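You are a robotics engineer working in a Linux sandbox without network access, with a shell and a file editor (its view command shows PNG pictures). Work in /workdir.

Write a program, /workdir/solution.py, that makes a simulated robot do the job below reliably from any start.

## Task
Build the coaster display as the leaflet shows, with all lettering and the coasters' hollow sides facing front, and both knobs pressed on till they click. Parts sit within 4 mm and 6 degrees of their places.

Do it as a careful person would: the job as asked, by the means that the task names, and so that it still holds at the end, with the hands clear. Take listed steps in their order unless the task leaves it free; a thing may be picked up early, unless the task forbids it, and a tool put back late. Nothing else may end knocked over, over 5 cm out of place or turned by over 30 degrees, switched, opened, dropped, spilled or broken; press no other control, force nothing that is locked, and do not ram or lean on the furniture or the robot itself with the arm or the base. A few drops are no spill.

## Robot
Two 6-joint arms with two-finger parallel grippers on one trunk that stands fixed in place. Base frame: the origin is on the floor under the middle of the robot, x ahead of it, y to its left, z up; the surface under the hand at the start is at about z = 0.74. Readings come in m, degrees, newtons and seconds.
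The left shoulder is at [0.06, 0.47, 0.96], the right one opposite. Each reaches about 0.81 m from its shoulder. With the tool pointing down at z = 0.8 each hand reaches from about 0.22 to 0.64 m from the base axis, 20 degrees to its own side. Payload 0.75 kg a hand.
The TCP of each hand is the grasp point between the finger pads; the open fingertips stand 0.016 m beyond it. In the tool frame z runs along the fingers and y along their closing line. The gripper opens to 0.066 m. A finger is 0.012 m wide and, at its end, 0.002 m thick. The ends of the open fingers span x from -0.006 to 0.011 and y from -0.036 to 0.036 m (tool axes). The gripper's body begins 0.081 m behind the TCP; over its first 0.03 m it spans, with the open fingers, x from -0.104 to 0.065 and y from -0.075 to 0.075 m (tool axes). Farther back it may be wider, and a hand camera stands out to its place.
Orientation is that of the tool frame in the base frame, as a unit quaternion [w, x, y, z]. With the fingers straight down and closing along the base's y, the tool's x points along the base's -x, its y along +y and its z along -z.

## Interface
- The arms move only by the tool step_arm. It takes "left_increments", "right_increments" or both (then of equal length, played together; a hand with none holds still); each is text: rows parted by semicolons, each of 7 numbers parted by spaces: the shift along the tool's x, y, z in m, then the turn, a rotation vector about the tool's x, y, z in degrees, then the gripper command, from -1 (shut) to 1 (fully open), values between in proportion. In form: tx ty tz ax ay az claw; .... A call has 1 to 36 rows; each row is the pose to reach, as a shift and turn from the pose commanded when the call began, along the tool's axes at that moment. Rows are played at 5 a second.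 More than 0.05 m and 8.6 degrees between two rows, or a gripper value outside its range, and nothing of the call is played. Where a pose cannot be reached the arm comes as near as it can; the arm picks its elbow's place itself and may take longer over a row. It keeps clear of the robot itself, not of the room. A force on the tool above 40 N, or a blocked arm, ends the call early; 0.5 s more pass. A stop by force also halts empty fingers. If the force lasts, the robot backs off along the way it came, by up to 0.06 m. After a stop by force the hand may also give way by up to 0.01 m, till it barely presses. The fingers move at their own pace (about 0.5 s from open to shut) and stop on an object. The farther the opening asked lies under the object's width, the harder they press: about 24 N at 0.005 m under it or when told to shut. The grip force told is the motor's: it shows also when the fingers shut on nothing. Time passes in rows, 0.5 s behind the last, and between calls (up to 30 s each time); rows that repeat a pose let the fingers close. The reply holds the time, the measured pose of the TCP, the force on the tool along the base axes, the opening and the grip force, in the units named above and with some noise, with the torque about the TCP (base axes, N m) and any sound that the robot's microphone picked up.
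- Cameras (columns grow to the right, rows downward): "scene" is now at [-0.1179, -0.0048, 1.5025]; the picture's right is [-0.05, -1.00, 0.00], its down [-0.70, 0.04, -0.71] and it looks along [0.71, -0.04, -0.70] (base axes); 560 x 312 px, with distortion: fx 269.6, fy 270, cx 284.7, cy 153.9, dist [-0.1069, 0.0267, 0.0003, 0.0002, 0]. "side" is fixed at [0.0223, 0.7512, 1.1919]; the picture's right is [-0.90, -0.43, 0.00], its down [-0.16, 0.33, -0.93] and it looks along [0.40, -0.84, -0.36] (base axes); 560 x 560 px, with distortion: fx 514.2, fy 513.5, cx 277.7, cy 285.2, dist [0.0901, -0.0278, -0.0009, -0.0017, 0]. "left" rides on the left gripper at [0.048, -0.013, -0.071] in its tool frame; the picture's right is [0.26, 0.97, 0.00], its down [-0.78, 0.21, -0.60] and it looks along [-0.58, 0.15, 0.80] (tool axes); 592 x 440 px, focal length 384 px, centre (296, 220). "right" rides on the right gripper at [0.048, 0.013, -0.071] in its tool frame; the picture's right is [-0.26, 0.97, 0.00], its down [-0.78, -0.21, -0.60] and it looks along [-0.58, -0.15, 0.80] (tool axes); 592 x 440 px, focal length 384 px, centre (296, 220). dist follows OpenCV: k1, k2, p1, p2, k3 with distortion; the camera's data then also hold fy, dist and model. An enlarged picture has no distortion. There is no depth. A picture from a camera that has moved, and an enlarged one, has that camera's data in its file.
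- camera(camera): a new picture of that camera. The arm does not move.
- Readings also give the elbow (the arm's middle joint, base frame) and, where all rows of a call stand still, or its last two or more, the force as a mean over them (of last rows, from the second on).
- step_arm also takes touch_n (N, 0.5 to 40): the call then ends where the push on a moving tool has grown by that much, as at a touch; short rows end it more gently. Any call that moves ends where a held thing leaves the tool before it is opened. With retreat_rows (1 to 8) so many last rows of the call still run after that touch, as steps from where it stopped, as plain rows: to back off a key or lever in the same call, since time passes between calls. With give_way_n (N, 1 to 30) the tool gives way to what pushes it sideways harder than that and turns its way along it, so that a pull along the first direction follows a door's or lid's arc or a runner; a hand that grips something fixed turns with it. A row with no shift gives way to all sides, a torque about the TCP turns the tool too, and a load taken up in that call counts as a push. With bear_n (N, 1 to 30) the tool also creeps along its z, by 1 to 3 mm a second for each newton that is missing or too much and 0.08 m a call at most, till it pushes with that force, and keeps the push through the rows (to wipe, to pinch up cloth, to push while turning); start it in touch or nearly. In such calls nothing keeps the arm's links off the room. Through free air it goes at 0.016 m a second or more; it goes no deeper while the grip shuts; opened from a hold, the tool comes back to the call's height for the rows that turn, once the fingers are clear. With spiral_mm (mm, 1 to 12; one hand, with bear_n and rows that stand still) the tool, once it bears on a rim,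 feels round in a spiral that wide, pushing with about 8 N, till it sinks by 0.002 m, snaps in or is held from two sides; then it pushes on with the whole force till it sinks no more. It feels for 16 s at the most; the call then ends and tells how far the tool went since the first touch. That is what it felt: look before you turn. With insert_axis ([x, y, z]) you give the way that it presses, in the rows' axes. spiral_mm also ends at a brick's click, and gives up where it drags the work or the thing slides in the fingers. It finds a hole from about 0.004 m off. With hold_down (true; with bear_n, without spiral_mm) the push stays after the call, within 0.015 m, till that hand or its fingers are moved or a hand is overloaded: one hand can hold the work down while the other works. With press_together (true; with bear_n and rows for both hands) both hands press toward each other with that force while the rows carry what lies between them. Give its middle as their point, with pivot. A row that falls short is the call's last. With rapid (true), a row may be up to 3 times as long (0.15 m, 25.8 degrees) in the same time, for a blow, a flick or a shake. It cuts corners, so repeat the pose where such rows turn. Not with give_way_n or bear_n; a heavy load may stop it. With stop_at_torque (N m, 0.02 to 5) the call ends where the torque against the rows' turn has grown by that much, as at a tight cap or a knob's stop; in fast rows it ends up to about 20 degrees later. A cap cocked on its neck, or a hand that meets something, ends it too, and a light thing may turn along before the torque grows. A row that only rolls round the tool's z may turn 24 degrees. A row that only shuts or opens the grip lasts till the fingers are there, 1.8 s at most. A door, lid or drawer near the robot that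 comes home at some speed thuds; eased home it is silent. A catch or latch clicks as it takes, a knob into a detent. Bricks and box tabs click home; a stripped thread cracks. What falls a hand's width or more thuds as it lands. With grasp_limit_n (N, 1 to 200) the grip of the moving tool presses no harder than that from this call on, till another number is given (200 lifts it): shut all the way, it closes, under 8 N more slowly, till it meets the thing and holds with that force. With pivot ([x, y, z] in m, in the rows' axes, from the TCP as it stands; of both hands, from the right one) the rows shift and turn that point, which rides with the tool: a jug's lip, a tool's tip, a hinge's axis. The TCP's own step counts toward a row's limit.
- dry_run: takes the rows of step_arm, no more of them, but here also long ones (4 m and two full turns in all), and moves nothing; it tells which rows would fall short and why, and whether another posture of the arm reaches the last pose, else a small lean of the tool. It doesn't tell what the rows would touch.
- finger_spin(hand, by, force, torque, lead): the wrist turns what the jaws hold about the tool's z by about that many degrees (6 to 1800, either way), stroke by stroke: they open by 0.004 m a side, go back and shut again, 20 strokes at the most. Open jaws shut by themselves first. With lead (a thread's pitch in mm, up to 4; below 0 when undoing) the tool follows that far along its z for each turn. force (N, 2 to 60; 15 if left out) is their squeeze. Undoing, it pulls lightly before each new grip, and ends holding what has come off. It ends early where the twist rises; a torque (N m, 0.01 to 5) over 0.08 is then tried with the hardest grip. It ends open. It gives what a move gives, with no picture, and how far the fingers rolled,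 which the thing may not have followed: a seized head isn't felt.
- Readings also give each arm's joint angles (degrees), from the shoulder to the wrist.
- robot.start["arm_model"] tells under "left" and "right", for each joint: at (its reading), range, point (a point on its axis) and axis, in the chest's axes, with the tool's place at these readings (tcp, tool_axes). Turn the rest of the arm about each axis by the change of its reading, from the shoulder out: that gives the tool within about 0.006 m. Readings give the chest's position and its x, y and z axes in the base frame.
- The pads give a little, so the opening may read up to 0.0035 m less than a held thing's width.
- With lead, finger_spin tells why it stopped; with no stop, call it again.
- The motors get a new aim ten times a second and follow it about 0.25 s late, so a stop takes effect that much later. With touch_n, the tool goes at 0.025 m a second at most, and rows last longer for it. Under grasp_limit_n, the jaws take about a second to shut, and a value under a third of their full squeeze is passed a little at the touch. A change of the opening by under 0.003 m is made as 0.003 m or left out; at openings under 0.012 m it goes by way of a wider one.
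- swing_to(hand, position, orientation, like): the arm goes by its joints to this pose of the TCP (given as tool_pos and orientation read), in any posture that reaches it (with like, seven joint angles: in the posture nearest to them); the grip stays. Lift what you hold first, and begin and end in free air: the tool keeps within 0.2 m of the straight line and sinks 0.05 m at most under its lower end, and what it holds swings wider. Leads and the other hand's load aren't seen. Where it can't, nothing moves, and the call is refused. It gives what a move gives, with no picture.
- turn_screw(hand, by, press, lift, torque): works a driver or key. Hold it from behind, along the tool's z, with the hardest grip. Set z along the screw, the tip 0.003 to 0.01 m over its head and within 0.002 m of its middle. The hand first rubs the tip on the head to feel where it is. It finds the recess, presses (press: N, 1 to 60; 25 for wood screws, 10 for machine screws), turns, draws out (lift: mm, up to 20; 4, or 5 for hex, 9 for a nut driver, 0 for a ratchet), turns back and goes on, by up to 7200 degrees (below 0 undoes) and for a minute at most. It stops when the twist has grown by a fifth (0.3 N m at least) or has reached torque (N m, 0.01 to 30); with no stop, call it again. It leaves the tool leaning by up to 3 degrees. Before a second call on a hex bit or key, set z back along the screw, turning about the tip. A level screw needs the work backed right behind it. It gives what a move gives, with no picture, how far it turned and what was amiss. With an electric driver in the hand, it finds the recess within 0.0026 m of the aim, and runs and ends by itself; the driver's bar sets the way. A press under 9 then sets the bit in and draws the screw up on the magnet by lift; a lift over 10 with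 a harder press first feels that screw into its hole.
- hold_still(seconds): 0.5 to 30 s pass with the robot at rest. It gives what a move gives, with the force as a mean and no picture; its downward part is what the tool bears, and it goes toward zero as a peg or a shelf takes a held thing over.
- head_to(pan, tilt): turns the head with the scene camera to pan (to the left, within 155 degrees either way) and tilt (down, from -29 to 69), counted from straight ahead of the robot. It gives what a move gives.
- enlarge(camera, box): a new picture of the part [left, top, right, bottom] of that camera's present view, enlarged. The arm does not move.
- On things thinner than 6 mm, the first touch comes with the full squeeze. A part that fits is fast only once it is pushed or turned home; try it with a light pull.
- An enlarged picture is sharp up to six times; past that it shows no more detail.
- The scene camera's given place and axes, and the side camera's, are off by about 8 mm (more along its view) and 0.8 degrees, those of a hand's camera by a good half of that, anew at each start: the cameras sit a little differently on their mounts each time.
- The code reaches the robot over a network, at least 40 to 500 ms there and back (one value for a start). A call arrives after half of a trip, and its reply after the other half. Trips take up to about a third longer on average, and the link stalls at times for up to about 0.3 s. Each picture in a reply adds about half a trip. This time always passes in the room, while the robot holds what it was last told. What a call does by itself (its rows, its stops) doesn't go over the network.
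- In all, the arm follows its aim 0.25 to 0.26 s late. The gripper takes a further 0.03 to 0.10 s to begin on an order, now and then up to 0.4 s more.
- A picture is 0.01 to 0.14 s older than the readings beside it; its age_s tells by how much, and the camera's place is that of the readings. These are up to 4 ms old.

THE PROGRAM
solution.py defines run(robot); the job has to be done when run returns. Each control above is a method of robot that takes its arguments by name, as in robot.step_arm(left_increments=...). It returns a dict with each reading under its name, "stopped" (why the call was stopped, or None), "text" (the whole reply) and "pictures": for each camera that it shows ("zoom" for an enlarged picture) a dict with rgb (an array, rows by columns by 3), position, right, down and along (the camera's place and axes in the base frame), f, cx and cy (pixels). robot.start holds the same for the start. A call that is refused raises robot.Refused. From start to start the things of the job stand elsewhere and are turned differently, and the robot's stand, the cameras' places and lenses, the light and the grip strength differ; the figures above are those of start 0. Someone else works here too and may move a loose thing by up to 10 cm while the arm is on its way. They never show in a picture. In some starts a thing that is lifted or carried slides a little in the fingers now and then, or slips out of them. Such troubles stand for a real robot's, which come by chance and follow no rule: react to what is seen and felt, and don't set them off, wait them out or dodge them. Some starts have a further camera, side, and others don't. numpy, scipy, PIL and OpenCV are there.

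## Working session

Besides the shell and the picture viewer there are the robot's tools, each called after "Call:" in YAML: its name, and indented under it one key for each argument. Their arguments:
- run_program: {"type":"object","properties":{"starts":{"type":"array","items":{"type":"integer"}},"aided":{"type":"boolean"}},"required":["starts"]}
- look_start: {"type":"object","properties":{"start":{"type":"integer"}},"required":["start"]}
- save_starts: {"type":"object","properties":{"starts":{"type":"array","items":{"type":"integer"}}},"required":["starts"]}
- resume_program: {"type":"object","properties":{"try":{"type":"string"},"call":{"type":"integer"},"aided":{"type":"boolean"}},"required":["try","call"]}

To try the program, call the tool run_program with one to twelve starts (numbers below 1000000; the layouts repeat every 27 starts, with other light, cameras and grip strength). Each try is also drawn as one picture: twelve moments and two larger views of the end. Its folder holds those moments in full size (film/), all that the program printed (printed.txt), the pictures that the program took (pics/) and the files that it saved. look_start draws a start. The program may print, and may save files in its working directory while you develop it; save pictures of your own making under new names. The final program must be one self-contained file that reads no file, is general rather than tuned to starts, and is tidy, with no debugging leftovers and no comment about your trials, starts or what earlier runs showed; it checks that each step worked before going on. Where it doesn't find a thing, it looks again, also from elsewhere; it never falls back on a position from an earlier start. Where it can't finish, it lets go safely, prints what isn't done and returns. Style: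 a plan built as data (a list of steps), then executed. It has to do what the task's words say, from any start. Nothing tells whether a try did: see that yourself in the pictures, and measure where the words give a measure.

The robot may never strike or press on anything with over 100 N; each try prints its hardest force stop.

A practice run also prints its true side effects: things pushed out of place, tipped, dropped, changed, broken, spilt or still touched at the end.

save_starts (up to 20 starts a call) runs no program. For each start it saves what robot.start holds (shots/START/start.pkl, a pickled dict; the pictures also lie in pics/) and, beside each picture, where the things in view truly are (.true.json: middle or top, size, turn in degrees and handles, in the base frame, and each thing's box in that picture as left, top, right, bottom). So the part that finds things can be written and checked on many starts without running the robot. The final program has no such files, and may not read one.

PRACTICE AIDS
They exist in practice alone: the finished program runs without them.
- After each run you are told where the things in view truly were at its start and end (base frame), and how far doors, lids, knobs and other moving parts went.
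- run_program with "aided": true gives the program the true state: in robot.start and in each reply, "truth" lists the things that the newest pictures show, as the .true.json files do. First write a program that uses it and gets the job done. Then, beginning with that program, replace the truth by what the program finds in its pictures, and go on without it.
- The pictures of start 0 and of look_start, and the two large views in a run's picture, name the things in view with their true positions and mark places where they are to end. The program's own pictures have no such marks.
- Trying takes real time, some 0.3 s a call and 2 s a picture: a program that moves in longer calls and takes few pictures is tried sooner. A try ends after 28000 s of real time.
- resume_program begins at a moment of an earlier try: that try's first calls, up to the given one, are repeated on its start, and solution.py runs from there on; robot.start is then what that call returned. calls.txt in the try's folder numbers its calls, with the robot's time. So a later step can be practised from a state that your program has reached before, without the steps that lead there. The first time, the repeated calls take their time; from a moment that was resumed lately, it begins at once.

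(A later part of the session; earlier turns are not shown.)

```bash
cd /workdir; cat src/10_geometry.py src/20_kit.py
```

```text
"""Builds the coaster display with two soft arms, a head camera and two hand cameras.

The program keeps a model of the bench: each thing is a few convex solids with a
pose.  Poses are found, and kept up to date, by fitting the solids' outlines to
the pictures.  The same fit calibrates the head camera and the arms.  Grasps and
paths are chosen in the model.  PLAN, at the end of the file, lists the steps.
"""
import itertools
from contextlib import suppress
from dataclasses import dataclass, replace

import cv2
import numpy as np
from scipy.ndimage import gaussian_filter1d, map_coordinates
from scipy.optimize import least_squares
from scipy.spatial import ConvexHull
from scipy.spatial.transform import Rotation

MM = 0.001
DEG = np.pi / 180
X, Y, Z = np.eye(3)
inv = np.linalg.inv


class Failed(Exception):
    """A step, or one try at it, did not work."""


# ---------------------------------------------------------------------------
# Poses and solids
# ---------------------------------------------------------------------------

def norm(v, **options):
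    return np.linalg.norm(v, axis=-1, **options)


def unit(v):
    return v / (norm(v, keepdims=True) + 1e-12)


def pose(shift=(0, 0, 0), turn=(0, 0, 0)):
    """4x4 poses from shifts and rotation vectors, which may be arrays of them."""
    shift, turn = np.broadcast_arrays(np.array(shift, float), np.array(turn, float))
    T = np.zeros(shift.shape[:-1] + (4, 4))
    matrices = Rotation.from_rotvec(turn.reshape(-1, 3).copy()).as_matrix()
    T[..., :3, :3] = matrices.reshape(shift.shape + (3,))
    T[..., :3, 3] = shift
    T[..., 3, 3] = 1
    return T


def at(x=0.0, y=0.0, z=0.0, yaw=0.0):
    """An upright pose, from millimetres and degrees."""
    return pose(np.array([x, y, z]) * MM, Z * yaw * DEG)


def twist(T):
    """The shift and the rotation vector of poses, as six numbers each."""
    turn = Rotation.from_matrix(T[..., :3, :3].reshape(-1, 3, 3)).as_rotvec()
    return np.concatenate([T[..., :3, 3], turn.reshape(T.shape[:-2] + (3,))], -1)


def untwist(t):
    return pose(t[..., :3], t[..., 3:])


def carry(T, points):
    """Points moved by a pose, or by each of several poses."""
    return points @ np.swapaxes(T[..., :3, :3], -1, -2) + T[..., None, :3, 3]


def shifted(T, by):
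    return pose(by) @ T


def between(A, B, shares):
    """Poses on the straight way from A to B."""
    return A @ untwist(np.multiply.outer(shares, twist(inv(A) @ B)))


def heading(T):
    return np.arctan2(T[1, 0] - T[0, 1], T[0, 0] + T[1, 1])


def grid(*axes):
    return np.array(list(itertools.product(*axes)), float)


def random_turns(random, count):
    return Rotation.from_quat(random.normal(size=(count, 4))).as_rotvec()


def span(limit, step):
    """Values from -limit to limit, zero among them."""
    count = int(limit / step + 1e-6)
    return np.arange(-count, count + 1) * step


def block(xs, ys, zs, bevel=0.0):
    """Corners of a box with bevelled edges; all solids are given in millimetres."""
    corners = grid(xs, ys, zs)
    inward = np.sign(corners.mean(0) - corners) * bevel
    return np.unique(np.vstack([corners + inward * (1 - axis) for axis in (X, Y, Z)]), axis=0)


def ring(radius, z, x=0.0, y=0.0, sides=20):
    angle = np.arange(sides) * 2 * np.pi / sides
    radius = radius * 3 / (2 + np.cos(np.pi / sides))
    return np.column_stack([x + radius * np.cos(angle), y + radius * np.sin(angle), 0 * angle + z])


def lathe(profile, **options):
    return np.vstack([ring(radius, z, **options) for radius, z in profile])


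def patch(x, y, depth, width, z):
    corners = np.array([[-1, -1, 0], [1, -1, 0], [1, 1, 0], [-1, 1, 0]])
    return corners * [depth / 2, width / 2, 0] + [x, y, z]


class Shape:
    """Convex solids and flat marks on them, each with the name of its paint."""

    def __init__(self, solids, marks=()):
        self.solids, self.marks = ([points * MM for _, points in some] for some in (solids, marks))
        self.paints = [paint for paint, _ in solids]
        self.points, self.hulls, edges = np.vstack(self.solids), [], []
        for paint, points in solids:
            points = points * MM
            hull = ConvexHull(points)
            middle = (points.min(0) + points.max(0)) / 2
            planes = np.unique(hull.equations.round(6), axis=0)
            self.hulls.append((planes, middle, norm(points - middle).max()))
            normals = hull.equations[:, :3]
            for face, corners in enumerate(hull.simplices):
                for corner, other in enumerate(hull.neighbors[face]):
                    if paint and other > face and normals[face] @ normals[other] < 0.99999:
                        a, b = points[np.delete(corners, corner)]
                        edges.append((a, b, normals[face], normals[other],
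                                      unit(normals[face] + normals[other]), paint, False))
        for paint, points in marks:
            normal = unit(np.cross(points[1] - points[0], points[2] - points[1]))
            for a, b in zip(points * MM, np.roll(points, -1, 0) * MM):
                edges.append((a, b, normal, normal, unit(np.cross(b - a, normal)), paint, True))
        if edges:
            self.a, self.b, self.face, self.other, self.out, self.paint, self.mark = map(
                np.array, zip(*edges))
        self.middle = (self.points.min(0) + self.points.max(0)) / 2
        self.radius = norm(self.points - self.middle).max()


@dataclass(eq=False)
class Body:
    """A thing in the model."""
    shape: Shape
    T: np.ndarray
    name: str = ""
    kind: str = ""
    base: object = None         # the body that it rests on; none while it is held or lost
    origin: object = None       # the place that it was last taken from
    target: object = None       # the place that it was last brought to

    @property
    def upright(self):
        return self.T[2, 2] > 0.9

    @property
    def middle(self):
        return carry(self.T, self.shape.middle[None])[0]

    @property
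    def points(self):
        return carry(self.T, self.shape.points)

    def leave(self, sink=0.0):
        """Notes that the body no longer rests on its base, and where it did."""
        self.origin, self.base = Place(self.base, inv(self.base.T) @ self.T, sink), None


@dataclass
class Place:
    """A pose on a base, and how deep (m) a part goes in to get there."""
    base: Body
    seat: np.ndarray
    sink: float = 0.0

    @property
    def T(self):
        return self.base.T @ self.seat


def hidden(eye, points, bodies):
    """Which of the points the bodies hide from the eye."""
    covered = np.zeros(len(points), bool)
    for body in bodies:
        back = inv(body.T)
        origin = carry(back, eye[None])[0]
        rays = carry(back, points) - origin
        lengths = (rays * rays).sum(1)
        for planes, middle, radius in body.shape.hulls:
            nearest = origin + np.clip(rays @ (middle - origin) / lengths, 0, 1)[:, None] * rays
            near = np.flatnonzero((norm(nearest - middle) < radius) & ~covered)
            if len(near):
                slope = rays[near] @ planes[:, :3].T + 1e-15
                cut = -(planes[:, :3] @ origin + planes[:, 3] + 0.4 * MM) / slope
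                enter = np.where(slope < 0, cut, 0).max(1, initial=0)
                covered[near] = enter < np.where(slope > 0, cut, 1).min(1, initial=1)
    return covered


def clearance(points, radii, bodies, enough=0.04):
    """Least gap between the bodies and each row of balls (points: rows x balls x 3)."""
    gap = np.full(points.shape[:2], enough)
    for body in bodies:
        rows, balls = np.nonzero(norm(points - body.middle) < body.shape.radius + radii + enough)
        if len(rows):
            local = carry(inv(body.T), points[rows, balls])
            for planes, _, _ in body.shape.hulls:
                distance = (local @ planes[:, :3].T + planes[:, 3]).max(1) - radii[balls]
                gap[rows, balls] = np.minimum(gap[rows, balls], distance)
    return gap.min(1)


def gap_between(points, bodies):
    return clearance(points[None], np.zeros(len(points)), bodies)[0]


def best_of(options):
    """Of tuples that begin with a score, the one with the highest."""
    return max(options, key=lambda option: option[0])


# ---------------------------------------------------------------------------
# The kit.  Each part's x axis points away from its front, its z axis up.
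# ---------------------------------------------------------------------------

TABLE_TOP = 0.740
BOARD_THICKNESS, BOARD_REACH = 9, (170, 400)
COLOURS = ("purple", "blue", "green", "yellow", "orange", "red")
BARS = ("riser", "sign")
SIDES = {"left": 1, "right": -1}


def coaster_shape(colour):
    disc = lathe([(49, -5), (50, -3.8), (50, 3.8), (49, 5)], sides=40)
    return Shape([(colour, disc[:, [2, 0, 1]])])


def tile_shape(colour):
    return Shape([(colour, block((-3, 3), (-25, 25), (0, 42), 0.8))])


BOARD = Shape(
    [(None, block((-170, 170), (-400, 400), (-BOARD_THICKNESS, 0))),
     ("wood", block((-150, 150), (-375.5, -255), (0, 17), 0.8)),
     ("wood", block((95, 135), (245, 365), (0, 17), 0.8)),
     ("wood", block((-145, -45), (269.5, 340.5), (0, 17), 0.8))],
    [("grey", patch(0, 0, 339, 799, 0))])
PLINTH = Shape(
    [("stone", block((-65, 65), (-200, 200), (-32, 0), 0.8))]
    + [("brass", lathe([(4, 0), (4, 12), (2, 14)], x=38, y=y, sides=12)) for y in (53, -53)],
    [("hole", ring(10.8, 0, 38, y)) for y in (180, -180)]
    + [("hole", patch(-11, y, 15.7, 84, 0)) for y in (106, 0, -106)]
    + [("hole", patch(-47, y, 11.8, 56, 0)) for y in (53, -53)])
RISER = Shape([("wood", block((-20, 20), (-160, 160), (0, 45), 0.9))])
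SIGN = Shape([("teal", block((-10, 10), (-194, 194), (0, 40), 0.8))])
POST = Shape([("wood", lathe([(7.9, 0), (7.9, 154)])),
              ("brass", lathe([(3.9, 154), (3.9, 202), (2, 204)], sides=12))])
KNOB = Shape([("pink", lathe([(7.6, 0), (12.2, 5.3), (12.5, 16.2), (11, 21.1),
                              (8.2, 24.6), (3.6, 27)]))])

PLINTH_HEIGHT, FOOT_HEIGHT = 42, 10
FEET = 42           # the plinth's feet bear that far before and behind its middle
COASTER_RACK = [at(-135 + 54 * n, -304.5 if n % 2 else -320.3, 50.6) for n in range(6)]
TILE_RACK = [at(x, 305, 4) for x in (-65, -125)]
POST_STAND = [at(115, y, 0.5) for y in (270, 340)]

# Where the leaflet puts each part, seen from the middle of the plinth's top.
SEATS = {
    "riser": at(38, 0, 0),
    "post 1": at(38, -180, -22),
    "post 2": at(38, 180, -22),
    "black tile": at(-47, 53, -12),
    "white tile": at(-47, -53, -12),
    "purple coaster": at(38, 106, 77),
    "blue coaster": at(38, 0, 77),
    "green coaster": at(38, -106, 77),
    "yellow coaster": at(-11, 106, 32),
    "orange coaster": at(-11, 0, 32),
    "red coaster": at(-11, -106, 32),
    "sign": at(38, 0, 132),
    "knob 1": at(38, -180, 172),
    "knob 2": at(38, 180, 172),
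}

FINGERS_DOWN = pose(turn=np.pi * unit(X + Y))
NO_TURN = np.eye(4)[None]


def grasps(points, tilts):
    """Tool poses on a part that close along its x, tilted about it, either way round."""
    return np.array([at(*point) @ pose(turn=X * tilt * DEG) @ FINGERS_DOWN @ at(yaw=roll)
                     for point in points for tilt in tilts for roll in (0, 180)])


def spins(axis, step):
    return pose(turn=np.outer(np.arange(0, 360, step) * DEG, axis))


@dataclass
class Kind:
    """How parts of one kind are handled; lengths in millimetres."""
    width: float            # between the fingers
    grasps: np.ndarray
    turns: np.ndarray       # the turns that leave the part looking the same
    sink: float             # how far it goes down from first touch to its seat
    slack: float = 9        # between each open finger and the part
    axis: np.ndarray = 0.0  # about which it is round
    ahead: float = 0.0      # how far in front of its place it goes in best
    lying: float = 0.0      # by how much less deep it is gripped when it lies
    shallow: float = 0.0    # the cost of each millimetre by which a grasp is higher than the first

    @property
    def holds(self):
        return self.turns[None] @ self.grasps[:, None]

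    @property
    def gap(self):
        return (self.width + 2 * self.slack) * MM


# A coaster is held by its rim on one side and by its back on the other, so it leans in the pads.
COASTER_GRASPS = at(z=41) @ pose(turn=-Y * 4 * DEG) @ grasps([(0, 0, 0)], [0])
POST_GRASPS = np.vstack([grasps([(0, 0, 140)], range(30, 101, 10)),
                         grasps([(0, 0, 100), (0, 0, 120)], range(60, 101, 10))])
KINDS = {
    "riser": Kind(40, grasps([Z * 38, Z * 49], span(35, 5)), spins(Z, 180), 14, 5, shallow=0.1),
    "sign": Kind(20, grasps([Z * 34, Z * 44], span(35, 5)), NO_TURN, 50, 5, shallow=0.1),
    "post": Kind(16, POST_GRASPS, spins(Z, 10), 22, axis=Z, lying=11),
    "tile": Kind(6, grasps([(0, 0, 42)], span(45, 5)), NO_TURN, 12),
    "coaster": Kind(10, COASTER_GRASPS, spins(X, 5), 18, 7, axis=X, ahead=1.3),
    "knob": Kind(25, grasps([(0, 0, 14)], range(0, 51, 10)) @ at(z=-8), spins(Z, 15), 10, axis=Z),
}
# The face of a part that tells it from the others: its normal, the points that its lettering
# or its holes make lighter and darker (mm), and the least ratio of their brightness.
SLOT_SPAN = np.add.outer([-106, 0, 106], span(34, 1)).ravel()
PRICE, MARGIN = (grid([-3], span(18, 1), rows) for rows in ((24, 26, 28, 30), (16, 17, 37, 38)))
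MARKED_FACES = {
    "sign": (-X, grid([-10], span(100, 1), range(14, 27, 2)),
             grid([-10], span(100, 1), (4, 5, 35, 36)), 1.45),
    "riser": (Z, grid((-15, -13, 13, 15), SLOT_SPAN, [45]),
              grid(span(4, 2), SLOT_SPAN, [45]), 1.25),
    "black tile": (-X, PRICE, MARGIN, 1.3),
    "white tile": (-X, MARGIN, PRICE, 1.08),
    "knob": (-Z, ring(6.5, 0), ring(1.5, 0), 1.3),
}
# The plinth is held by a pin, or by the wall between a coaster slot and its front.
HANDLES = [
    Kind(8, at(z=9) @ grasps([(0, 0, 0)], range(0, 61, 10)) @ at(z=-12),
         np.vstack([at(38, y) @ spins(Z, 10) for y in (53, -53)]), 0),
    Kind(48, grasps([(-41, y, 8) for y in (120, -120)], span(45, 5)), NO_TURN, 0, 3),
]


def shared_grasp(bar, roll=0.0):
    """How a bar is held beside its middle, with room for a second hand; roll picks the face."""
    frame = pose(bar.shape.middle, Y * roll)
    holds = [grasps([(0, 24 * side, 13)], np.array([-15, -25, -35]) * side) for side in (1, -1)]
    width = np.ptp(carry(inv(frame), bar.shape.points)[:, 0]) / MM
    return Kind(width, frame @ np.vstack(holds), NO_TURN, 0, 7)


def fallen_grasp(part):
    """How a part that has fallen over is picked up, so that the other hand can take it over."""
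    roll = np.round(np.arctan2(part.T[2, 0], part.T[2, 2]) / (90 * DEG)) * 90 * DEG
    if part.kind in BARS:
        return shared_grasp(part, roll)
    if part.kind == "tile" and abs(part.T[2, 0]) < 0.85:
        faces = grasps([(0, 0, 0)], range(0, 360, 15)) @ at(z=-21)
        return Kind(6, at(z=21) @ faces, NO_TURN, 0, 7)
    if part.kind == "tile":
        edges = at(z=-3, yaw=90) @ grasps([(0, 0, 0)], span(30, 10)) @ at(z=-17)
        return Kind(50, pose(Z * 16 * MM, Y * roll) @ edges, NO_TURN, 0, 7)
    if part.kind == "post":
        shaft = grasps(np.outer((100, 70, 40, 15), Z), range(40, 141, 10)) @ at(z=-11)
        return replace(KINDS["post"], grasps=shaft, slack=7)
    raise Failed(f"the {part.name} has fallen over and cannot be gripped")
```

```bash
cd /workdir; cat src/30_vision.py src/40_arm.py
```

```text
# ---------------------------------------------------------------------------
# Vision: outlines of the solids, fitted to pictures
# ---------------------------------------------------------------------------

# Paint: its hue and how far that strays (degrees), then the ranges of its saturation,
# of its brightness, and of its brightness against that of its surroundings.
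ANY = (0.0, 9.0)
PAINTS = {
    "purple": (275, 22, (0.22, 1.0), (0.15, 9), ANY),
    "blue": (220, 18, (0.30, 1.0), (0.15, 9), ANY),
    "green": (132, 20, (0.22, 1.0), (0.25, 9), ANY),
    "yellow": (53, 10, (0.22, 1.0), (0.30, 9), ANY),
    "orange": (24, 7, (0.42, 1.0), (0.30, 9), ANY),
    "red": (358, 9, (0.28, 1.0), (0.20, 9), ANY),
    "pink": (342, 16, (0.15, 0.55), (0.35, 9), ANY),
    "teal": (170, 18, (0.30, 1.0), (0.08, 0.7), ANY),
    "wood": (33, 9, (0.25, 0.80), (0.20, 9), ANY),
    "brass": (43, 10, (0.45, 1.0), (0.15, 9), ANY),
    "grey": (0, 180, (0.0, 0.22), (0.28, 0.8), (0, 1.05)),
    "stone": (0, 180, (0.0, 0.55), (0.55, 9), (0.98, 9)),
    "white": (0, 180, (0.0, 0.16), (0.60, 9), (1.0, 9)),
    "black": (0, 180, (0.0, 0.40), (0.0, 0.45), (0, 0.88)),
    "hole": (0, 180, (0.0, 1.0), (0.0, 0.55), (0, 0.75)),
}


def within(value, low, high, soft):
    return np.clip(1 + np.minimum(value - low, high - value) / soft, 0, 1)


def white_of(rgb):
    """The colour of white in a picture that shows mostly table, board and walls."""
    pixels = cv2.blur(rgb.astype("f4"), (5, 5))[::3, ::3].reshape(-1, 3) + 1
    level = pixels.mean(1)
    bright = pixels[level > np.percentile(level, 55)]
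    return np.median(bright / bright.mean(1, keepdims=True), 0) * np.percentile(level, 80)


def paint_maps(image, around):
    """How much each pixel looks like each paint (0 to 255), in surroundings so many px wide."""
    smooth = cv2.GaussianBlur(image, (0, 0), 0.8)
    hue, saturation, value = cv2.split(cv2.cvtColor(smooth, cv2.COLOR_RGB2HSV))
    tones = saturation, value, value / (cv2.blur(value, (around, around)) + 0.01)
    maps = {}
    for paint, (middle, stray, *ranges) in PAINTS.items():
        like = 255 * within(180 - abs(abs(hue - middle) - 180), -stray, stray, stray * 0.7)
        for tone, limits in zip(tones, ranges):
            like *= within(tone, *limits, 0.1)
        maps[paint] = like.astype(np.uint8)
    return maps


def stated_pose(picture):
    u, _, v = np.linalg.svd(np.column_stack([picture[k] for k in ("right", "down", "along")]))
    T = pose(picture["position"])
    T[:3, :3] = u @ v
    return T


class View:
    """An undistorted picture and the pose T of its camera."""

    def __init__(self, picture, T, white, around=31):
        self.T, self.rgb, self.white = T, picture["rgb"], white
        self.focal = picture["f"]
        self.centre = np.array([picture["cx"], picture["cy"]]) - 0.5
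        self.size = np.array(self.rgb.shape[1::-1])
        self.maps, self.blind = paint_maps((self.rgb / white).astype("f4"), around), {}
        self.q = self.covariance = None

    def colours(self, pixels):
        return read_at(self.rgb, pixels) / self.white

    def likeness(self, paint, pixels):
        """How much a table of places looks like the paint, from 0 to 1."""
        return read_at(self.maps[paint], pixels) / np.float32(255)

    def project(self, points):
        local = (points - self.T[:3, 3]) @ self.T[:3, :3]
        depth = np.maximum(local[..., 2], 1e-3)
        return self.focal * local[..., :2] / depth[..., None] + self.centre, depth

    def shows(self, points):
        pixels, depth = self.project(points)
        return (depth > 0.02) & (pixels > 3).all(-1) & (pixels < self.size - 4).all(-1)

    def sees(self, points, paint, scene):
        """Which points are in the picture, neither hidden nor where it is blind to the paint."""
        seen = self.shows(points)
        seen[seen] = ~hidden(self.T[:3, 3], points[seen], scene)
        if paint in self.blind:
            columns, rows = self.project(points[seen])[0].round().astype(int).T
            seen[seen] = self.blind[paint][rows, columns] == 0
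        return seen

    def blot(self, paint, points, outside=False):
        """Makes the view blind to a paint inside or outside the outline of some points."""
        if not self.shows(points).any():
            return
        outline = cv2.convexHull(self.project(points)[0].round().astype(np.int32))
        area = cv2.fillConvexPoly(np.zeros_like(self.maps[paint]), outline, 1) ^ outside
        self.blind[paint] = self.blind.get(paint, 0) | cv2.polylines(area, [outline], True, 1, 5)
        self.maps[paint][self.blind[paint] > 0] = 0


def read_at(image, pixels):
    """Values at a table of pixel places; zero outside the picture."""
    return cv2.remap(image, pixels.astype("f4"), None, cv2.INTER_LINEAR)


class Outline:
    """Points along those edges of a body that a view should show."""

    def __init__(self, view, body, scene=(), gap=5):
        self.view, self.body = view, body
        shape, eye = body.shape, view.T[:3, 3]
        sight = carry(inv(body.T), eye[None]) - (shape.a + shape.b) / 2
        facing, other = ((unit(sight) * face).sum(1) for face in (shape.face, shape.other))
        edges = np.flatnonzero(((facing > 0) != (other > 0)) | (shape.mark & (facing > 0.2)))
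        along = (shape.b - shape.a)[edges]
        length = norm(np.cross(along, unit(sight[edges]))) / np.maximum(norm(sight[edges]), 0.1)
        ends = np.cumsum(np.minimum(length * view.focal / gap, 200))
        marks = np.arange(0.5, ends[-1])
        index = np.searchsorted(ends, marks)
        starts = np.r_[0, ends[:-1]][index]
        share = (marks - starts) / (ends[index] - starts)
        points = shape.a[edges[index]] + share[:, None] * along[index]
        seen = view.sees(carry(body.T, points), shape.paints[0], {body, *scene})
        self.points, index = points[seen], index[seen]
        self.paint = shape.paint[edges[index]]
        pixels = self.pixels(body.T)
        tangent = self.pixels(body.T, unit(along[index]) * 1e-4) - pixels
        outward = self.pixels(body.T, shape.out[edges[index]] * 1e-4) - pixels
        normal = unit(tangent[:, ::-1] * [1, -1])
        self.normals = normal * np.sign((normal * outward).sum(1, keepdims=True))

    def __len__(self):
        return len(self.points)

    def pixels(self, T, offset=0.0):
        return self.view.project(carry(T, self.points + offset))[0]

    def likeness(self, pixels):
        """How like its own paint each point is, at a table of places (rows x points)."""
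        values = np.zeros(pixels.shape[:2], "f4")
        for paint in set(self.paint):
            mine = self.paint == paint
            values[:, mine] = self.view.likeness(paint, pixels[:, mine])
        return values

    def contrast(self, poses, width):
        """For each pose of the body, the sum of paint inside less paint outside the outline."""
        sums = []
        for first in range(0, len(poses), 2000):
            pixels = self.pixels(poses[first:first + 2000])
            inside = self.likeness(pixels - width * self.normals)
            sums.append((inside * (1 - 0.8 * self.likeness(pixels + width * self.normals))).sum(1))
        return np.concatenate(sums)

    def edges(self, reach):
        """Offset (px) of the likeliest edge along each normal, and a weight for it."""
        view, normals = self.view, self.normals
        steps = span(reach + 5, 0.5)
        pixels = self.pixels(self.body.T) + steps[:, None, None] * normals
        colours = sum(view.colours(pixels + side * normals[:, ::-1] * [1, -1])
                      for side in (-1.2, 0, 1.2)) / 3
        slope = norm(gaussian_filter1d(colours, 1.6, axis=0, order=1))
        paint = self.likeness(pixels)
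        inside = np.maximum(np.roll(paint, 4, 0), np.roll(paint, 7, 0))
        outside = np.minimum(np.roll(paint, -4, 0), np.roll(paint, -7, 0))
        before, after = np.roll(slope, 1, 0), np.roll(slope, -1, 0)
        weight = ((slope > before) & (slope >= after)) * np.clip(slope / 0.03 - 0.2, 0, 1)
        weight *= inside * (1 - 0.8 * outside) * (abs(steps) <= reach)[:, None]
        nearness = np.exp(-(steps / reach) ** 2)[:, None]
        best = (weight * nearness * slope ** 0.3).argmax(0), np.arange(len(self))
        curve = np.minimum(before[best] - 2 * slope[best] + after[best], -1e-9)
        fine = np.clip(0.25 * (before[best] - after[best]) / curve, -0.5, 0.5)
        return steps[best[0]] + fine, weight[best]

    def gradient(self):
        """The points in the world, and how a shift of each moves it along its normal (px/m)."""
        world = carry(self.body.T, self.points)
        local = carry(inv(self.view.T), world)
        sideways = (self.normals * local[:, :2]).sum(1) / local[:, 2]
        gradient = np.column_stack([self.normals, -sideways]) * self.view.focal / local[:, 2:]
        return world, gradient @ self.view.T[:3, :3].T


def outlines(views, bodies, scene, gap=5):
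    found = (Outline(view, body, scene, gap) for view in views for body in bodies)
    return [outline for outline in found if len(outline) >= 4]


class Free:
    """An unknown motion that some views and bodies share, with its spread (mm, degrees)."""

    def __init__(self, members, frame, shift, turn):
        self.members, self.frame = list(members), frame.copy()
        self.spread = np.r_[np.ones(3) * shift * MM, np.ones(3) * turn * DEG] + 1e-7
        self.moved = np.zeros(6)

    def move(self, step):
        motion = self.frame @ untwist(step) @ inv(self.frame)
        for member in self.members:
            member.T = motion @ member.T
        self.moved += step

    def columns(self, world, gradient):
        axes = self.frame[:3, :3]
        return np.hstack([gradient @ axes, np.cross(world - self.frame[:3, 3], gradient) @ axes])


def fit(views, bodies, scene, frees, reach=8):
    """Moves the frees till the bodies' outlines lie on the edges in the views.

    Returns the covariance of the frees' motions.
    """
    prior = np.concatenate([free.spread for free in frees]) ** -2.0
    for turn, reach in enumerate(np.geomspace(reach, 2.5, 6)):
        if turn % 3 == 0:
            lines = outlines(views, bodies, scene)
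        rows, offsets, weights = [np.zeros((0, len(prior)))], [[]], [[]]
        for line in lines:
            world, gradient = line.gradient()
            offset, weight = line.edges(reach * max(1, np.median(norm(gradient)) * MM / 3))
            rows.append(np.hstack([
                free.columns(world, gradient)
                * ((line.body in free.members) - (line.view in free.members)) for free in frees]))
            noise = 0.5 ** 2 + (0.3 * MM * norm(gradient)) ** 2
            offsets.append(offset)
            weights.append(weight / noise * min(1, 30 / len(line)))
        J, offset, weight = np.vstack(rows), np.concatenate(offsets), np.concatenate(weights)
        pull = prior * np.concatenate([free.moved for free in frees])
        step = np.zeros(len(prior))
        for softness in (1.0, 0.5, 0.3, 0.3):
            trust = weight / (1 + ((offset - J @ step) / (softness * reach)) ** 2) ** 2
            information = J.T @ (J * trust[:, None]) + np.diag(prior)
            step = np.linalg.solve(information, J.T @ (trust * offset) - pull)
        for free, part in zip(frees, step.reshape(-1, 6)):
            free.move(part)
    return inv(information)


def matches(views, body, scene):
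    """How many points of a body's visible outline lie on edges of its paint, out of how many."""
    good = count = 0
    for line in outlines(views, [body], scene, 3):
        slack = 1.0 + 0.7 * MM * norm(line.gradient()[1])
        offset, weight = line.edges(slack.max() + 1)
        good += (np.minimum(2 * weight, 1) * (abs(offset) < slack)).sum()
        count += len(line)
    return good, max(count, 8)


def agreement(views, body, scene):
    good, count = matches(views, body, scene)
    return good / count


def sweep(views, bodies, scene, motions, width=2.0):
    """The best of some motions (in the world) for bodies that move together, and its score."""
    lines = outlines(views, bodies, scene, 6)
    score = np.zeros(len(motions))
    for line in lines:
        score += line.contrast(motions @ line.body.T, width)
    return motions[score.argmax()], score.max() / max(8, sum(map(len, lines)))


def flat_motions(centre, reach, step, turn=0.0, turn_step=1.0):
    """Level shifts (mm) and turns (degrees) about a point."""
    table = grid(span(reach[0], step), span(reach[1], step), span(turn, turn_step))
    return pose(centre + table * [MM, MM, 0], table * Z * DEG) @ pose(-centre)


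def surface_points(solid, random, count):
    """Points spread evenly over a convex solid, and the normals there."""
    hull = ConvexHull(solid)
    corners = solid[hull.simplices]
    areas = norm(np.cross(corners[:, 1] - corners[:, 0], corners[:, 2] - corners[:, 0]))
    faces = np.searchsorted(np.cumsum(areas) / areas.sum(), (np.arange(count) + 0.5) / count)
    points = np.einsum("nc,nca->na", random.dirichlet([1, 1, 1], count), corners[faces])
    return points, hull.equations[faces, :3]


def likely_poses(views, body, scene, box, count=12):
    """Poses in a box in which a body covers much of its paint, and little else, in all views."""
    step, shape, paint, random = 4 * MM, body.shape, body.shape.paints[0], np.random.default_rng(3)
    axes = [np.arange(low, high, step) for low, high in box.T]
    cells, size, volumes = grid(*axes), [len(axis) for axis in axes], []
    for view in views:
        like = view.likeness(paint, view.project(cells)[0].reshape(size[0], -1, 2)).ravel()
        volumes.append((1.6 * like - 1) * view.sees(cells, paint, set(scene) - {body}))

    def covering(poses, samples):
        points, normals = surface_points(shape.solids[0] - shape.middle, random, samples)
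        places, total = np.moveaxis(carry(poses, points) - cells[0], -1, 0) / step, 0
        for view, volume in zip(views, volumes):
            sight = unit(poses[..., :3, 3] - view.T[:3, 3])
            facing = abs(np.einsum("...a,...ab->...b", sight, poses[..., :3, :3]) @ normals.T)
            total += facing * map_coordinates(volume.reshape(size), places, order=1, cval=-1)
        return np.maximum(total, -0.2).mean(-1)

    middles = random.choice(cells[sum(volumes).argsort()[-int(20000 * shape.radius):]], 60000)
    poses = pose(middles, random_turns(random, 60000))
    poses = poses[covering(poses, 30).argsort()[-count:]]
    for width in np.geomspace(2, 0.3, 8):
        spread = np.outer(np.linspace(0, width, 200), np.repeat([0.1 * shape.radius, 6 * DEG], 3))
        trials = poses[:, None] @ untwist(random.normal(size=(count, 200, 6)) * spread)
        poses = trials[range(count), covering(trials, 200).argmax(1)]
    return poses @ pose(-shape.middle)


# ---------------------------------------------------------------------------
# The arms
# ---------------------------------------------------------------------------

ELBOW_OFFSET, LINK, HAND_LENGTH = 0.0595, 0.3, 0.2
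JOINT_STEPS = np.array([[0, 0, 0], [0, 0, 0], [ELBOW_OFFSET, 0, LINK],
                        [0, 0, LINK], [0, 0, 0], [0, 0, HAND_LENGTH]])
JOINT_AXES = np.array([Z, Y, Y, Z, Y, Z])
JOINT_LOW = np.array([-100, -80, 24, -165, 12, -168]) * DEG
JOINT_HIGH = np.array([120, 66, 160, 165, 120, 168]) * DEG
JOINT_STIFFNESS = np.array([67, 250, 230, 63, 160, 31])     # N m per radian
MOST_LEAD = 6.8 * DEG                                       # an arm that trails by more is blocked
FULL_OPENING = 0.066
LEVEL_JOINTS = np.array([1, 0, 0, 0, 0, 1], bool)
HOME = np.array([0, -31, 112, 0, 99, 0]) * DEG

FINGER = np.vstack([block((-4.5, 9.5), (-1, 3), (17, 17.5)), block((-22, 23), (3, 25), (-36, -35)),
                    block((-29, 29), (4, 28), (-58, -48)), block((-20, 20), (5, 28), (-75, -74))])
FINGERS = [Shape([(None, FINGER * [1, side, 1])]) for side in (1, -1)]
PALM = Shape([(None, block((-22, 32), (-78, 78), (-101, -76))),
              (None, block((-41, 20), (-31, 31), (-215, -98))),
              (None, block((-112, -39), (-24, 24), (-140, -94))),
              (None, block((30, 68), (-28, 28), (-98, -83)))])
FOREARM = Shape([(None, block((-36, 36), (-36, 36), (-330, 0)))])
# Balls (x, y, z, radius) that fill a finger and the rest of the hand.
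FINGER_BALLS = np.array([
    (x + side * (width - radius), y, z, radius) for side in (-1, 0, 1)
    for x, width, y, z, radius in [
        (2.5, 6, 1, 15, 1), (2.5, 7.5, 2.3, 10, 1.8), (2, 9.5, 3.7, 4, 2.8), (2, 12, 5.7, -4, 4.2),
        (1, 15, 8, -14, 6), (1, 19, 11, -26, 8), (0, 24, 14, -40, 10), (0, 28, 15, -54, 11),
        (0, 20, 16, -68, 11)]]) * MM
PALM_BALLS = np.array(
    [(x, y, -87, 14) for x in (-8, 18) for y in span(66, 16.5)]
    + [(-14, 0, -116, 34), (-88, 0, -117, 30), (-55, 0, -125, 22), (53, 8, -82, 16),
       (53, -8, -82, 16), (0, 0, -160, 34), (0, 0, -200, 34)]) * MM


def joint_frames(q):
    """Frames of the six joints seen from the shoulder; the last one is the tool's."""
    steps = pose(JOINT_STEPS, JOINT_AXES * q[..., None])
    for joint in range(1, 6):
        steps[..., joint, :, :] = steps[..., joint - 1, :, :] @ steps[..., joint, :, :]
    return steps


def forward(q):
    return joint_frames(q)[..., 5, :, :]


def inverse(T):
    """Joint angles for tool poses seen from the shoulder; the elbow's is 0 if out of reach."""
    x, y, z = np.moveaxis(T[..., :3, 3] - HAND_LENGTH * T[..., :3, 2], -1, 0)
    upper, crook = np.hypot(ELBOW_OFFSET, LINK), np.arctan2(ELBOW_OFFSET, LINK)
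    cosine = (x * x + y * y + z * z - upper ** 2 - LINK ** 2) / (2 * upper * LINK)
    bend = np.arccos(np.clip(cosine, -1, 1))
    yaw = np.arctan2(y, x)
    lift = (np.arctan2(np.hypot(x, y), z) - crook
            - np.arctan2(LINK * np.sin(bend), upper + LINK * np.cos(bend)))
    forearm = pose(turn=yaw[..., None] * Z) @ pose(turn=(lift + bend + crook)[..., None] * Y)
    W = inv(forearm) @ T
    return np.stack([yaw, lift, np.where(cosine > 1, 0, bend + crook),
                     np.arctan2(W[..., 1, 2], W[..., 0, 2]),
                     np.arccos(np.clip(W[..., 2, 2], -1, 1)),
                     np.arctan2(W[..., 2, 1], -W[..., 2, 0])], -1)


def jacobian(q):
    frames = joint_frames(q)
    axes = np.einsum("jab,jb->ja", frames[:, :3, :3], JOINT_AXES)
    return np.hstack([np.cross(axes, frames[5, :3, 3] - frames[:, :3, 3]), axes]).T


def joint_room(q):
    """The angle by which the nearest joint is short of the end of its useful range."""
    return np.minimum(q - JOINT_LOW, JOINT_HIGH - q).min(-1)


def shoulder_load(q):
    """The arm's weight on the shoulder's lifting joint: about 1 when it is stretched out."""
    outward = joint_frames(q * [0, 1, 1, 1, 1, 1])[..., 0, 3]
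    return (outward @ [0, 0, 1, 0, 1, 0.4])[..., None]


def sag(q):
    """By how much the joints hang behind their aims, friction apart."""
    return ([0, 0, 0.55, 0, 0, 0] + shoulder_load(q) * [0, 1.27, 0, 0, 0, 0]) * DEG


def sticking(q):
    """By how much more an aim must lead before its joint moves."""
    return ([0.3, 0.27, 0.25, 0.13, 0.2, 0.3] + shoulder_load(q) * [0, 0.47, 0, 0, 0, 0]) * DEG


class Arm:
    """One arm: its readings, its calibration and what it holds."""

    def __init__(self, side, start):
        sign = SIDES[side]
        self.side = side
        self.signs = np.array([-sign, 1, 1, -sign, 1, -sign])
        self.shoulder = pose([0.06, 0.47 * sign, 0.96])
        self.held = self.kind = self.hold = self.in_hand = self.white = None
        self.read(start)
        self.stated_mount = (at(yaw=-14.87 * sign) @ pose([0.0497, 0, -0.071], -36.66 * DEG * Y)
                             @ at(yaw=90))
        self.set_errors(np.zeros(18))
        self.aim = self.q.copy()
        self.stuck, self.lead = np.zeros(6), -sag(self.q)
        self.gap = FULL_OPENING

    def read(self, reply):
        """Takes the readings; the tool's place refines the rounded joint angles."""
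        q = np.delete(reply[self.side + "_joint angles"], 2) * DEG * self.signs
        miss = reply[self.side + "_tool_pos"] - (self.shoulder @ forward(q))[:3, 3]
        J = jacobian(q)[:3]
        self.q = q + J.T @ np.linalg.solve(J @ J.T + 0.01 * np.eye(3), miss)
        self.opening = reply[self.side + "_opening"]
        self.force = np.array(reply[self.side + "_wrist_force"])

    def read_picture(self, picture):
        """Takes the joint angles from the stated place of the hand camera, which is fresher."""
        q = inverse(inv(self.shoulder) @ stated_pose(picture) @ inv(self.stated_mount))
        if abs(q - self.q).max() < 3 * DEG:
            self.q = q

    def set_errors(self, errors):
        """The joints' zero errors, then the shoulder's and the camera's misplacements."""
        self.errors, self.zero = errors, errors[:6]
        self.T = self.shoulder @ untwist(errors[6:12])
        self.mount = self.stated_mount @ untwist(errors[12:])

    @property
    def at_home(self):
        return abs(self.q - HOME).max() < 5 * DEG

    def tool(self, q=None):
        return self.T @ forward((self.q if q is None else q) + self.zero)

    def solve(self, T):
        return inverse(inv(self.T) @ T) - self.zero

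    def clasp(self, part, kind, hold):
        """Notes that the fingers have closed on a part."""
        self.held, self.kind, self.hold, self.in_hand = part, kind, hold, inv(self.tool()) @ part.T

    def square_held(self):
        """The pads centre and square a held part, so it can be off its hold only along them."""
        along_pads = twist(self.in_hand @ self.hold) * [1, 0, 1, 0, 1, 0]
        self.in_hand = untwist(along_pads) @ inv(self.hold)

    def calibrate(self, views):
        """Fits the arm's errors to views of its camera, whose poses have been measured."""
        floor = np.diag(np.repeat([0.3 * MM, 0.06 * DEG], 3) ** 2)
        angles, cameras = np.array([view.q for view in views]), np.array([view.T for view in views])
        scales = inv(np.linalg.cholesky([view.covariance + floor for view in views]))
        spread = np.r_[np.full(6, 2 * DEG), np.repeat([12 * MM, DEG, 5 * MM, 0.5 * DEG], 3)]

        def misses(errors):
            self.set_errors(errors * spread)
            off = twist(inv(cameras) @ self.tool(angles) @ self.mount)
            return np.r_[np.einsum("nab,nb->na", scales, off).ravel(), errors]

        best = least_squares(misses, self.errors / spread, loss="soft_l1", f_scale=2, ftol=1e-4)
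        self.set_errors(best.x * spread)

    def bodies(self, q=None):
        """The hand and forearm as bodies that hide things and stand in the way."""
        frames = self.T @ joint_frames((self.q if q is None else q) + self.zero)
        fingers = [Body(shape, frames[5] @ pose(Y * side * self.opening / 2))
                   for shape, side in zip(FINGERS, (1, -1))]
        return fingers + [Body(PALM, frames[5]), Body(FOREARM, frames[3])]

    def balls(self, q, opening):
        """Centres and radii of balls that fill the hand and forearm, for rows of joint angles."""
        frames = self.T @ joint_frames(q + self.zero)
        finger = FINGER_BALLS + [0, opening / 2, 0, 0]
        hand = np.vstack([finger, finger * [1, -1, 1, 1], PALM_BALLS])
        forearm = np.outer(np.linspace(-0.3, -0.04, 7), Z)
        centres = np.hstack([carry(frames[:, 5], hand[:, :3]), carry(frames[:, 3], forearm)])
        return centres, np.r_[hand[:, 3], np.full(7, 38 * MM)]

    def yielding(self, force):
        """How far the aim must lead the joints for the tool to push with this force."""
        return jacobian(self.q)[:3].T @ (force @ self.T[:3, :3]) / JOINT_STIFFNESS

    def rows(self, aims):
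        """The text of step_arm's rows for these joint aims, which become the last ones given."""
        steps = twist(inv(forward(self.aim)) @ forward(aims)) / np.repeat([1, DEG], 3)
        for aim, band in zip(aims, sticking(aims)):
            self.stuck = np.clip(self.stuck + (aim - self.aim) / band, -1, 1)
            self.aim = aim.copy()
        claw = np.clip(2 * self.gap / FULL_OPENING - 1, -1, 1)
        return "; ".join(" ".join(f"{value:.6f}" for value in (*step, claw)) for step in steps)


def paced(paths, pace):
    """Cuts paths of joint angles, played together, into rows no longer than pace."""
    corners = np.arange(len(paths[0]))
    fine = np.linspace(0, corners[-1], 24 * corners[-1] + 1)

    def along(path, places):
        return np.column_stack([np.interp(places, corners, joint) for joint in np.transpose(path)])

    cost = 1e-9
    for path in paths:
        q = along(path, fine)
        steps = twist(inv(forward(q[:-1])) @ forward(q[1:]))
        turn = np.maximum(norm(steps[:, 3:]), abs(np.diff(q, axis=0)).max(1))
        rows = np.maximum(norm(steps[:, :3]) / pace, turn / min(7 * DEG, 4 * pace))
        cost = np.maximum(cost, rows)
    total = np.r_[0, np.cumsum(cost)]
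    places = np.interp(np.linspace(0, total[-1], int(total[-1]) + 2)[1:], total, fine)
    return [along(path, places) for path in paths]


class Machine:
    """The link to the robot, and the arms' elementary moves."""

    def __init__(self, robot):
        self.robot = robot
        self.arms = [Arm(side, robot.start) for side in SIDES]
        self.clicked = False

    def call(self, control, **arguments):
        try:
            reply = getattr(self.robot, control)(**arguments)
        except self.robot.Refused as refusal:
            raise Failed(f"{control} was refused: {refusal}") from refusal
        if "left_tool_pos" in reply:
            for arm in self.arms:
                arm.read(reply)
        sounds = reply["text"].lower().partition("heard:")[2].split("\n")[0]
        self.clicked |= "snap" in sounds or "click" in sounds
        return reply

    def swing(self, arm, q):
        """Goes to joint angles by swing_to, after which the arm's aim is known exactly."""
        T = arm.shoulder @ forward(q)
        quaternion = np.roll(Rotation.from_matrix(T[:3, :3]).as_quat(), 1)
        readings = np.insert(q * arm.signs / DEG, 2, 0)
        self.call("swing_to", hand=arm.side, position=T[:3, 3].tolist(),
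                  orientation=quaternion.tolist(), like=readings.tolist())
        arm.aim = q.copy()

    def play(self, ways, pace=0.04, rest=1):
        """Leads each arm's aim through the joint angles given for it."""
        paths = paced([[arm.aim, *way] for arm, way in ways.items()], pace)
        paths = [np.vstack([path] + [path[-1]] * rest) for path in paths]
        for first in range(0, len(paths[0]), 36):
            self.send({arm: path[first:first + 36] for arm, path in zip(ways, paths)})

    def send(self, rows):
        texts = {arm.side + "_increments": arm.rows(aims) for arm, aims in rows.items()}
        reply = self.call("step_arm", **texts)
        behind = max(abs(arm.aim - arm.q).max() for arm in rows)
        if reply["stopped"] or "out of reach" in reply["text"] or behind > 12 * DEG:
            for arm in rows:
                arm.aim = arm.q - sag(arm.q)
            raise Failed(f"a move ended early: {reply['stopped'] or 'the arm did not follow'}")

    def grip(self, arms, gap):
        """Opens or shuts the fingers to a gap; 0 grips."""
        for arm in arms:
            arm.gap = gap
        self.play({arm: [arm.aim] for arm in arms}, rest=3)

    def steer(self, arm, way, pace):
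        """Moves the joints along a way, with the aim leading by what friction and sag take."""
        way = np.array(way)
        if joint_room(way).min() < -6 * DEG or abs(np.diff([arm.q, *way], axis=0)).max() > 1:
            raise Failed(f"the {arm.side} arm cannot reach that far")
        change = way[-1] - arm.q
        turning = (abs(change) > 0.08 * DEG) * (np.sign(change) - arm.stuck)
        self.play({arm: way + arm.aim - arm.q + turning * sticking(arm.q)}, pace)
        arm.lead = arm.aim - arm.q

    def glide(self, arm, T, pace=0.012):
        """Moves the tool straight to T."""
        count = 2 + int(norm((T - arm.tool())[:3, 3]) / 0.015)
        self.steer(arm, arm.solve(between(arm.tool(), T, np.arange(1, count + 1) / count)), pace)

    def lift(self, arm, height):
        """Raises the tool straight up, and makes sure that it has got there."""
        goal = shifted(arm.tool(), Z * height)
        for _ in range(3):
            self.glide(arm, goal, 0.005)
            if (goal - arm.tool())[2, 3] < 7 * MM:
                return
        raise Failed(f"the {arm.side} hand does not rise")

    def touch_down(self, arm):
        """Lowers the tool till it, or what it holds, rests on something."""
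        goal = arm.tool()
        while goal[2, 3] > TABLE_TOP and arm.force[2] < 8 and (arm.tool() - goal)[2, 3] < 15 * MM:
            goal = shifted(goal, -Z * 5 * MM)
            self.play({arm: [arm.solve(goal) - sag(arm.q)]}, 0.005)

    def creep(self, arm, T, learning=0.2):
        """Goes on a short way from a glide, precisely.

        The joints that bear weight keep their lead, which is learnt slowly, as they move in jerks.
        The others get a brief push and are then left at ease.
        """
        goal = arm.solve(T)
        end = goal + arm.lead * ~LEVEL_JOINTS
        wanted = abs(goal - arm.q) > 0.13 * sticking(goal) * [1, 1, 1, 1, 1, 4]
        pushed = end + 0.8 * sticking(goal) * np.sign(goal - arm.q) * wanted
        ramp = np.where(LEVEL_JOINTS, pushed, np.linspace(arm.aim, end, 4)[1:])
        self.send({arm: np.vstack([ramp, end])})
        arm.lead = arm.lead + learning * (goal - arm.q)

    def push(self, arm, T, forces, pace=0.006):
        """Aims at T and adds these forces, one after the other."""
        self.play({arm: [arm.solve(T) + arm.lead * ~LEVEL_JOINTS + arm.yielding(force)
                         for force in forces]}, pace)

    def relax(self, arms):
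        """Takes the lead out of the aims, so that the hands push on nothing."""
        self.play({arm: [arm.q - sag(arm.q)] for arm in arms}, 0.005, rest=2)
```

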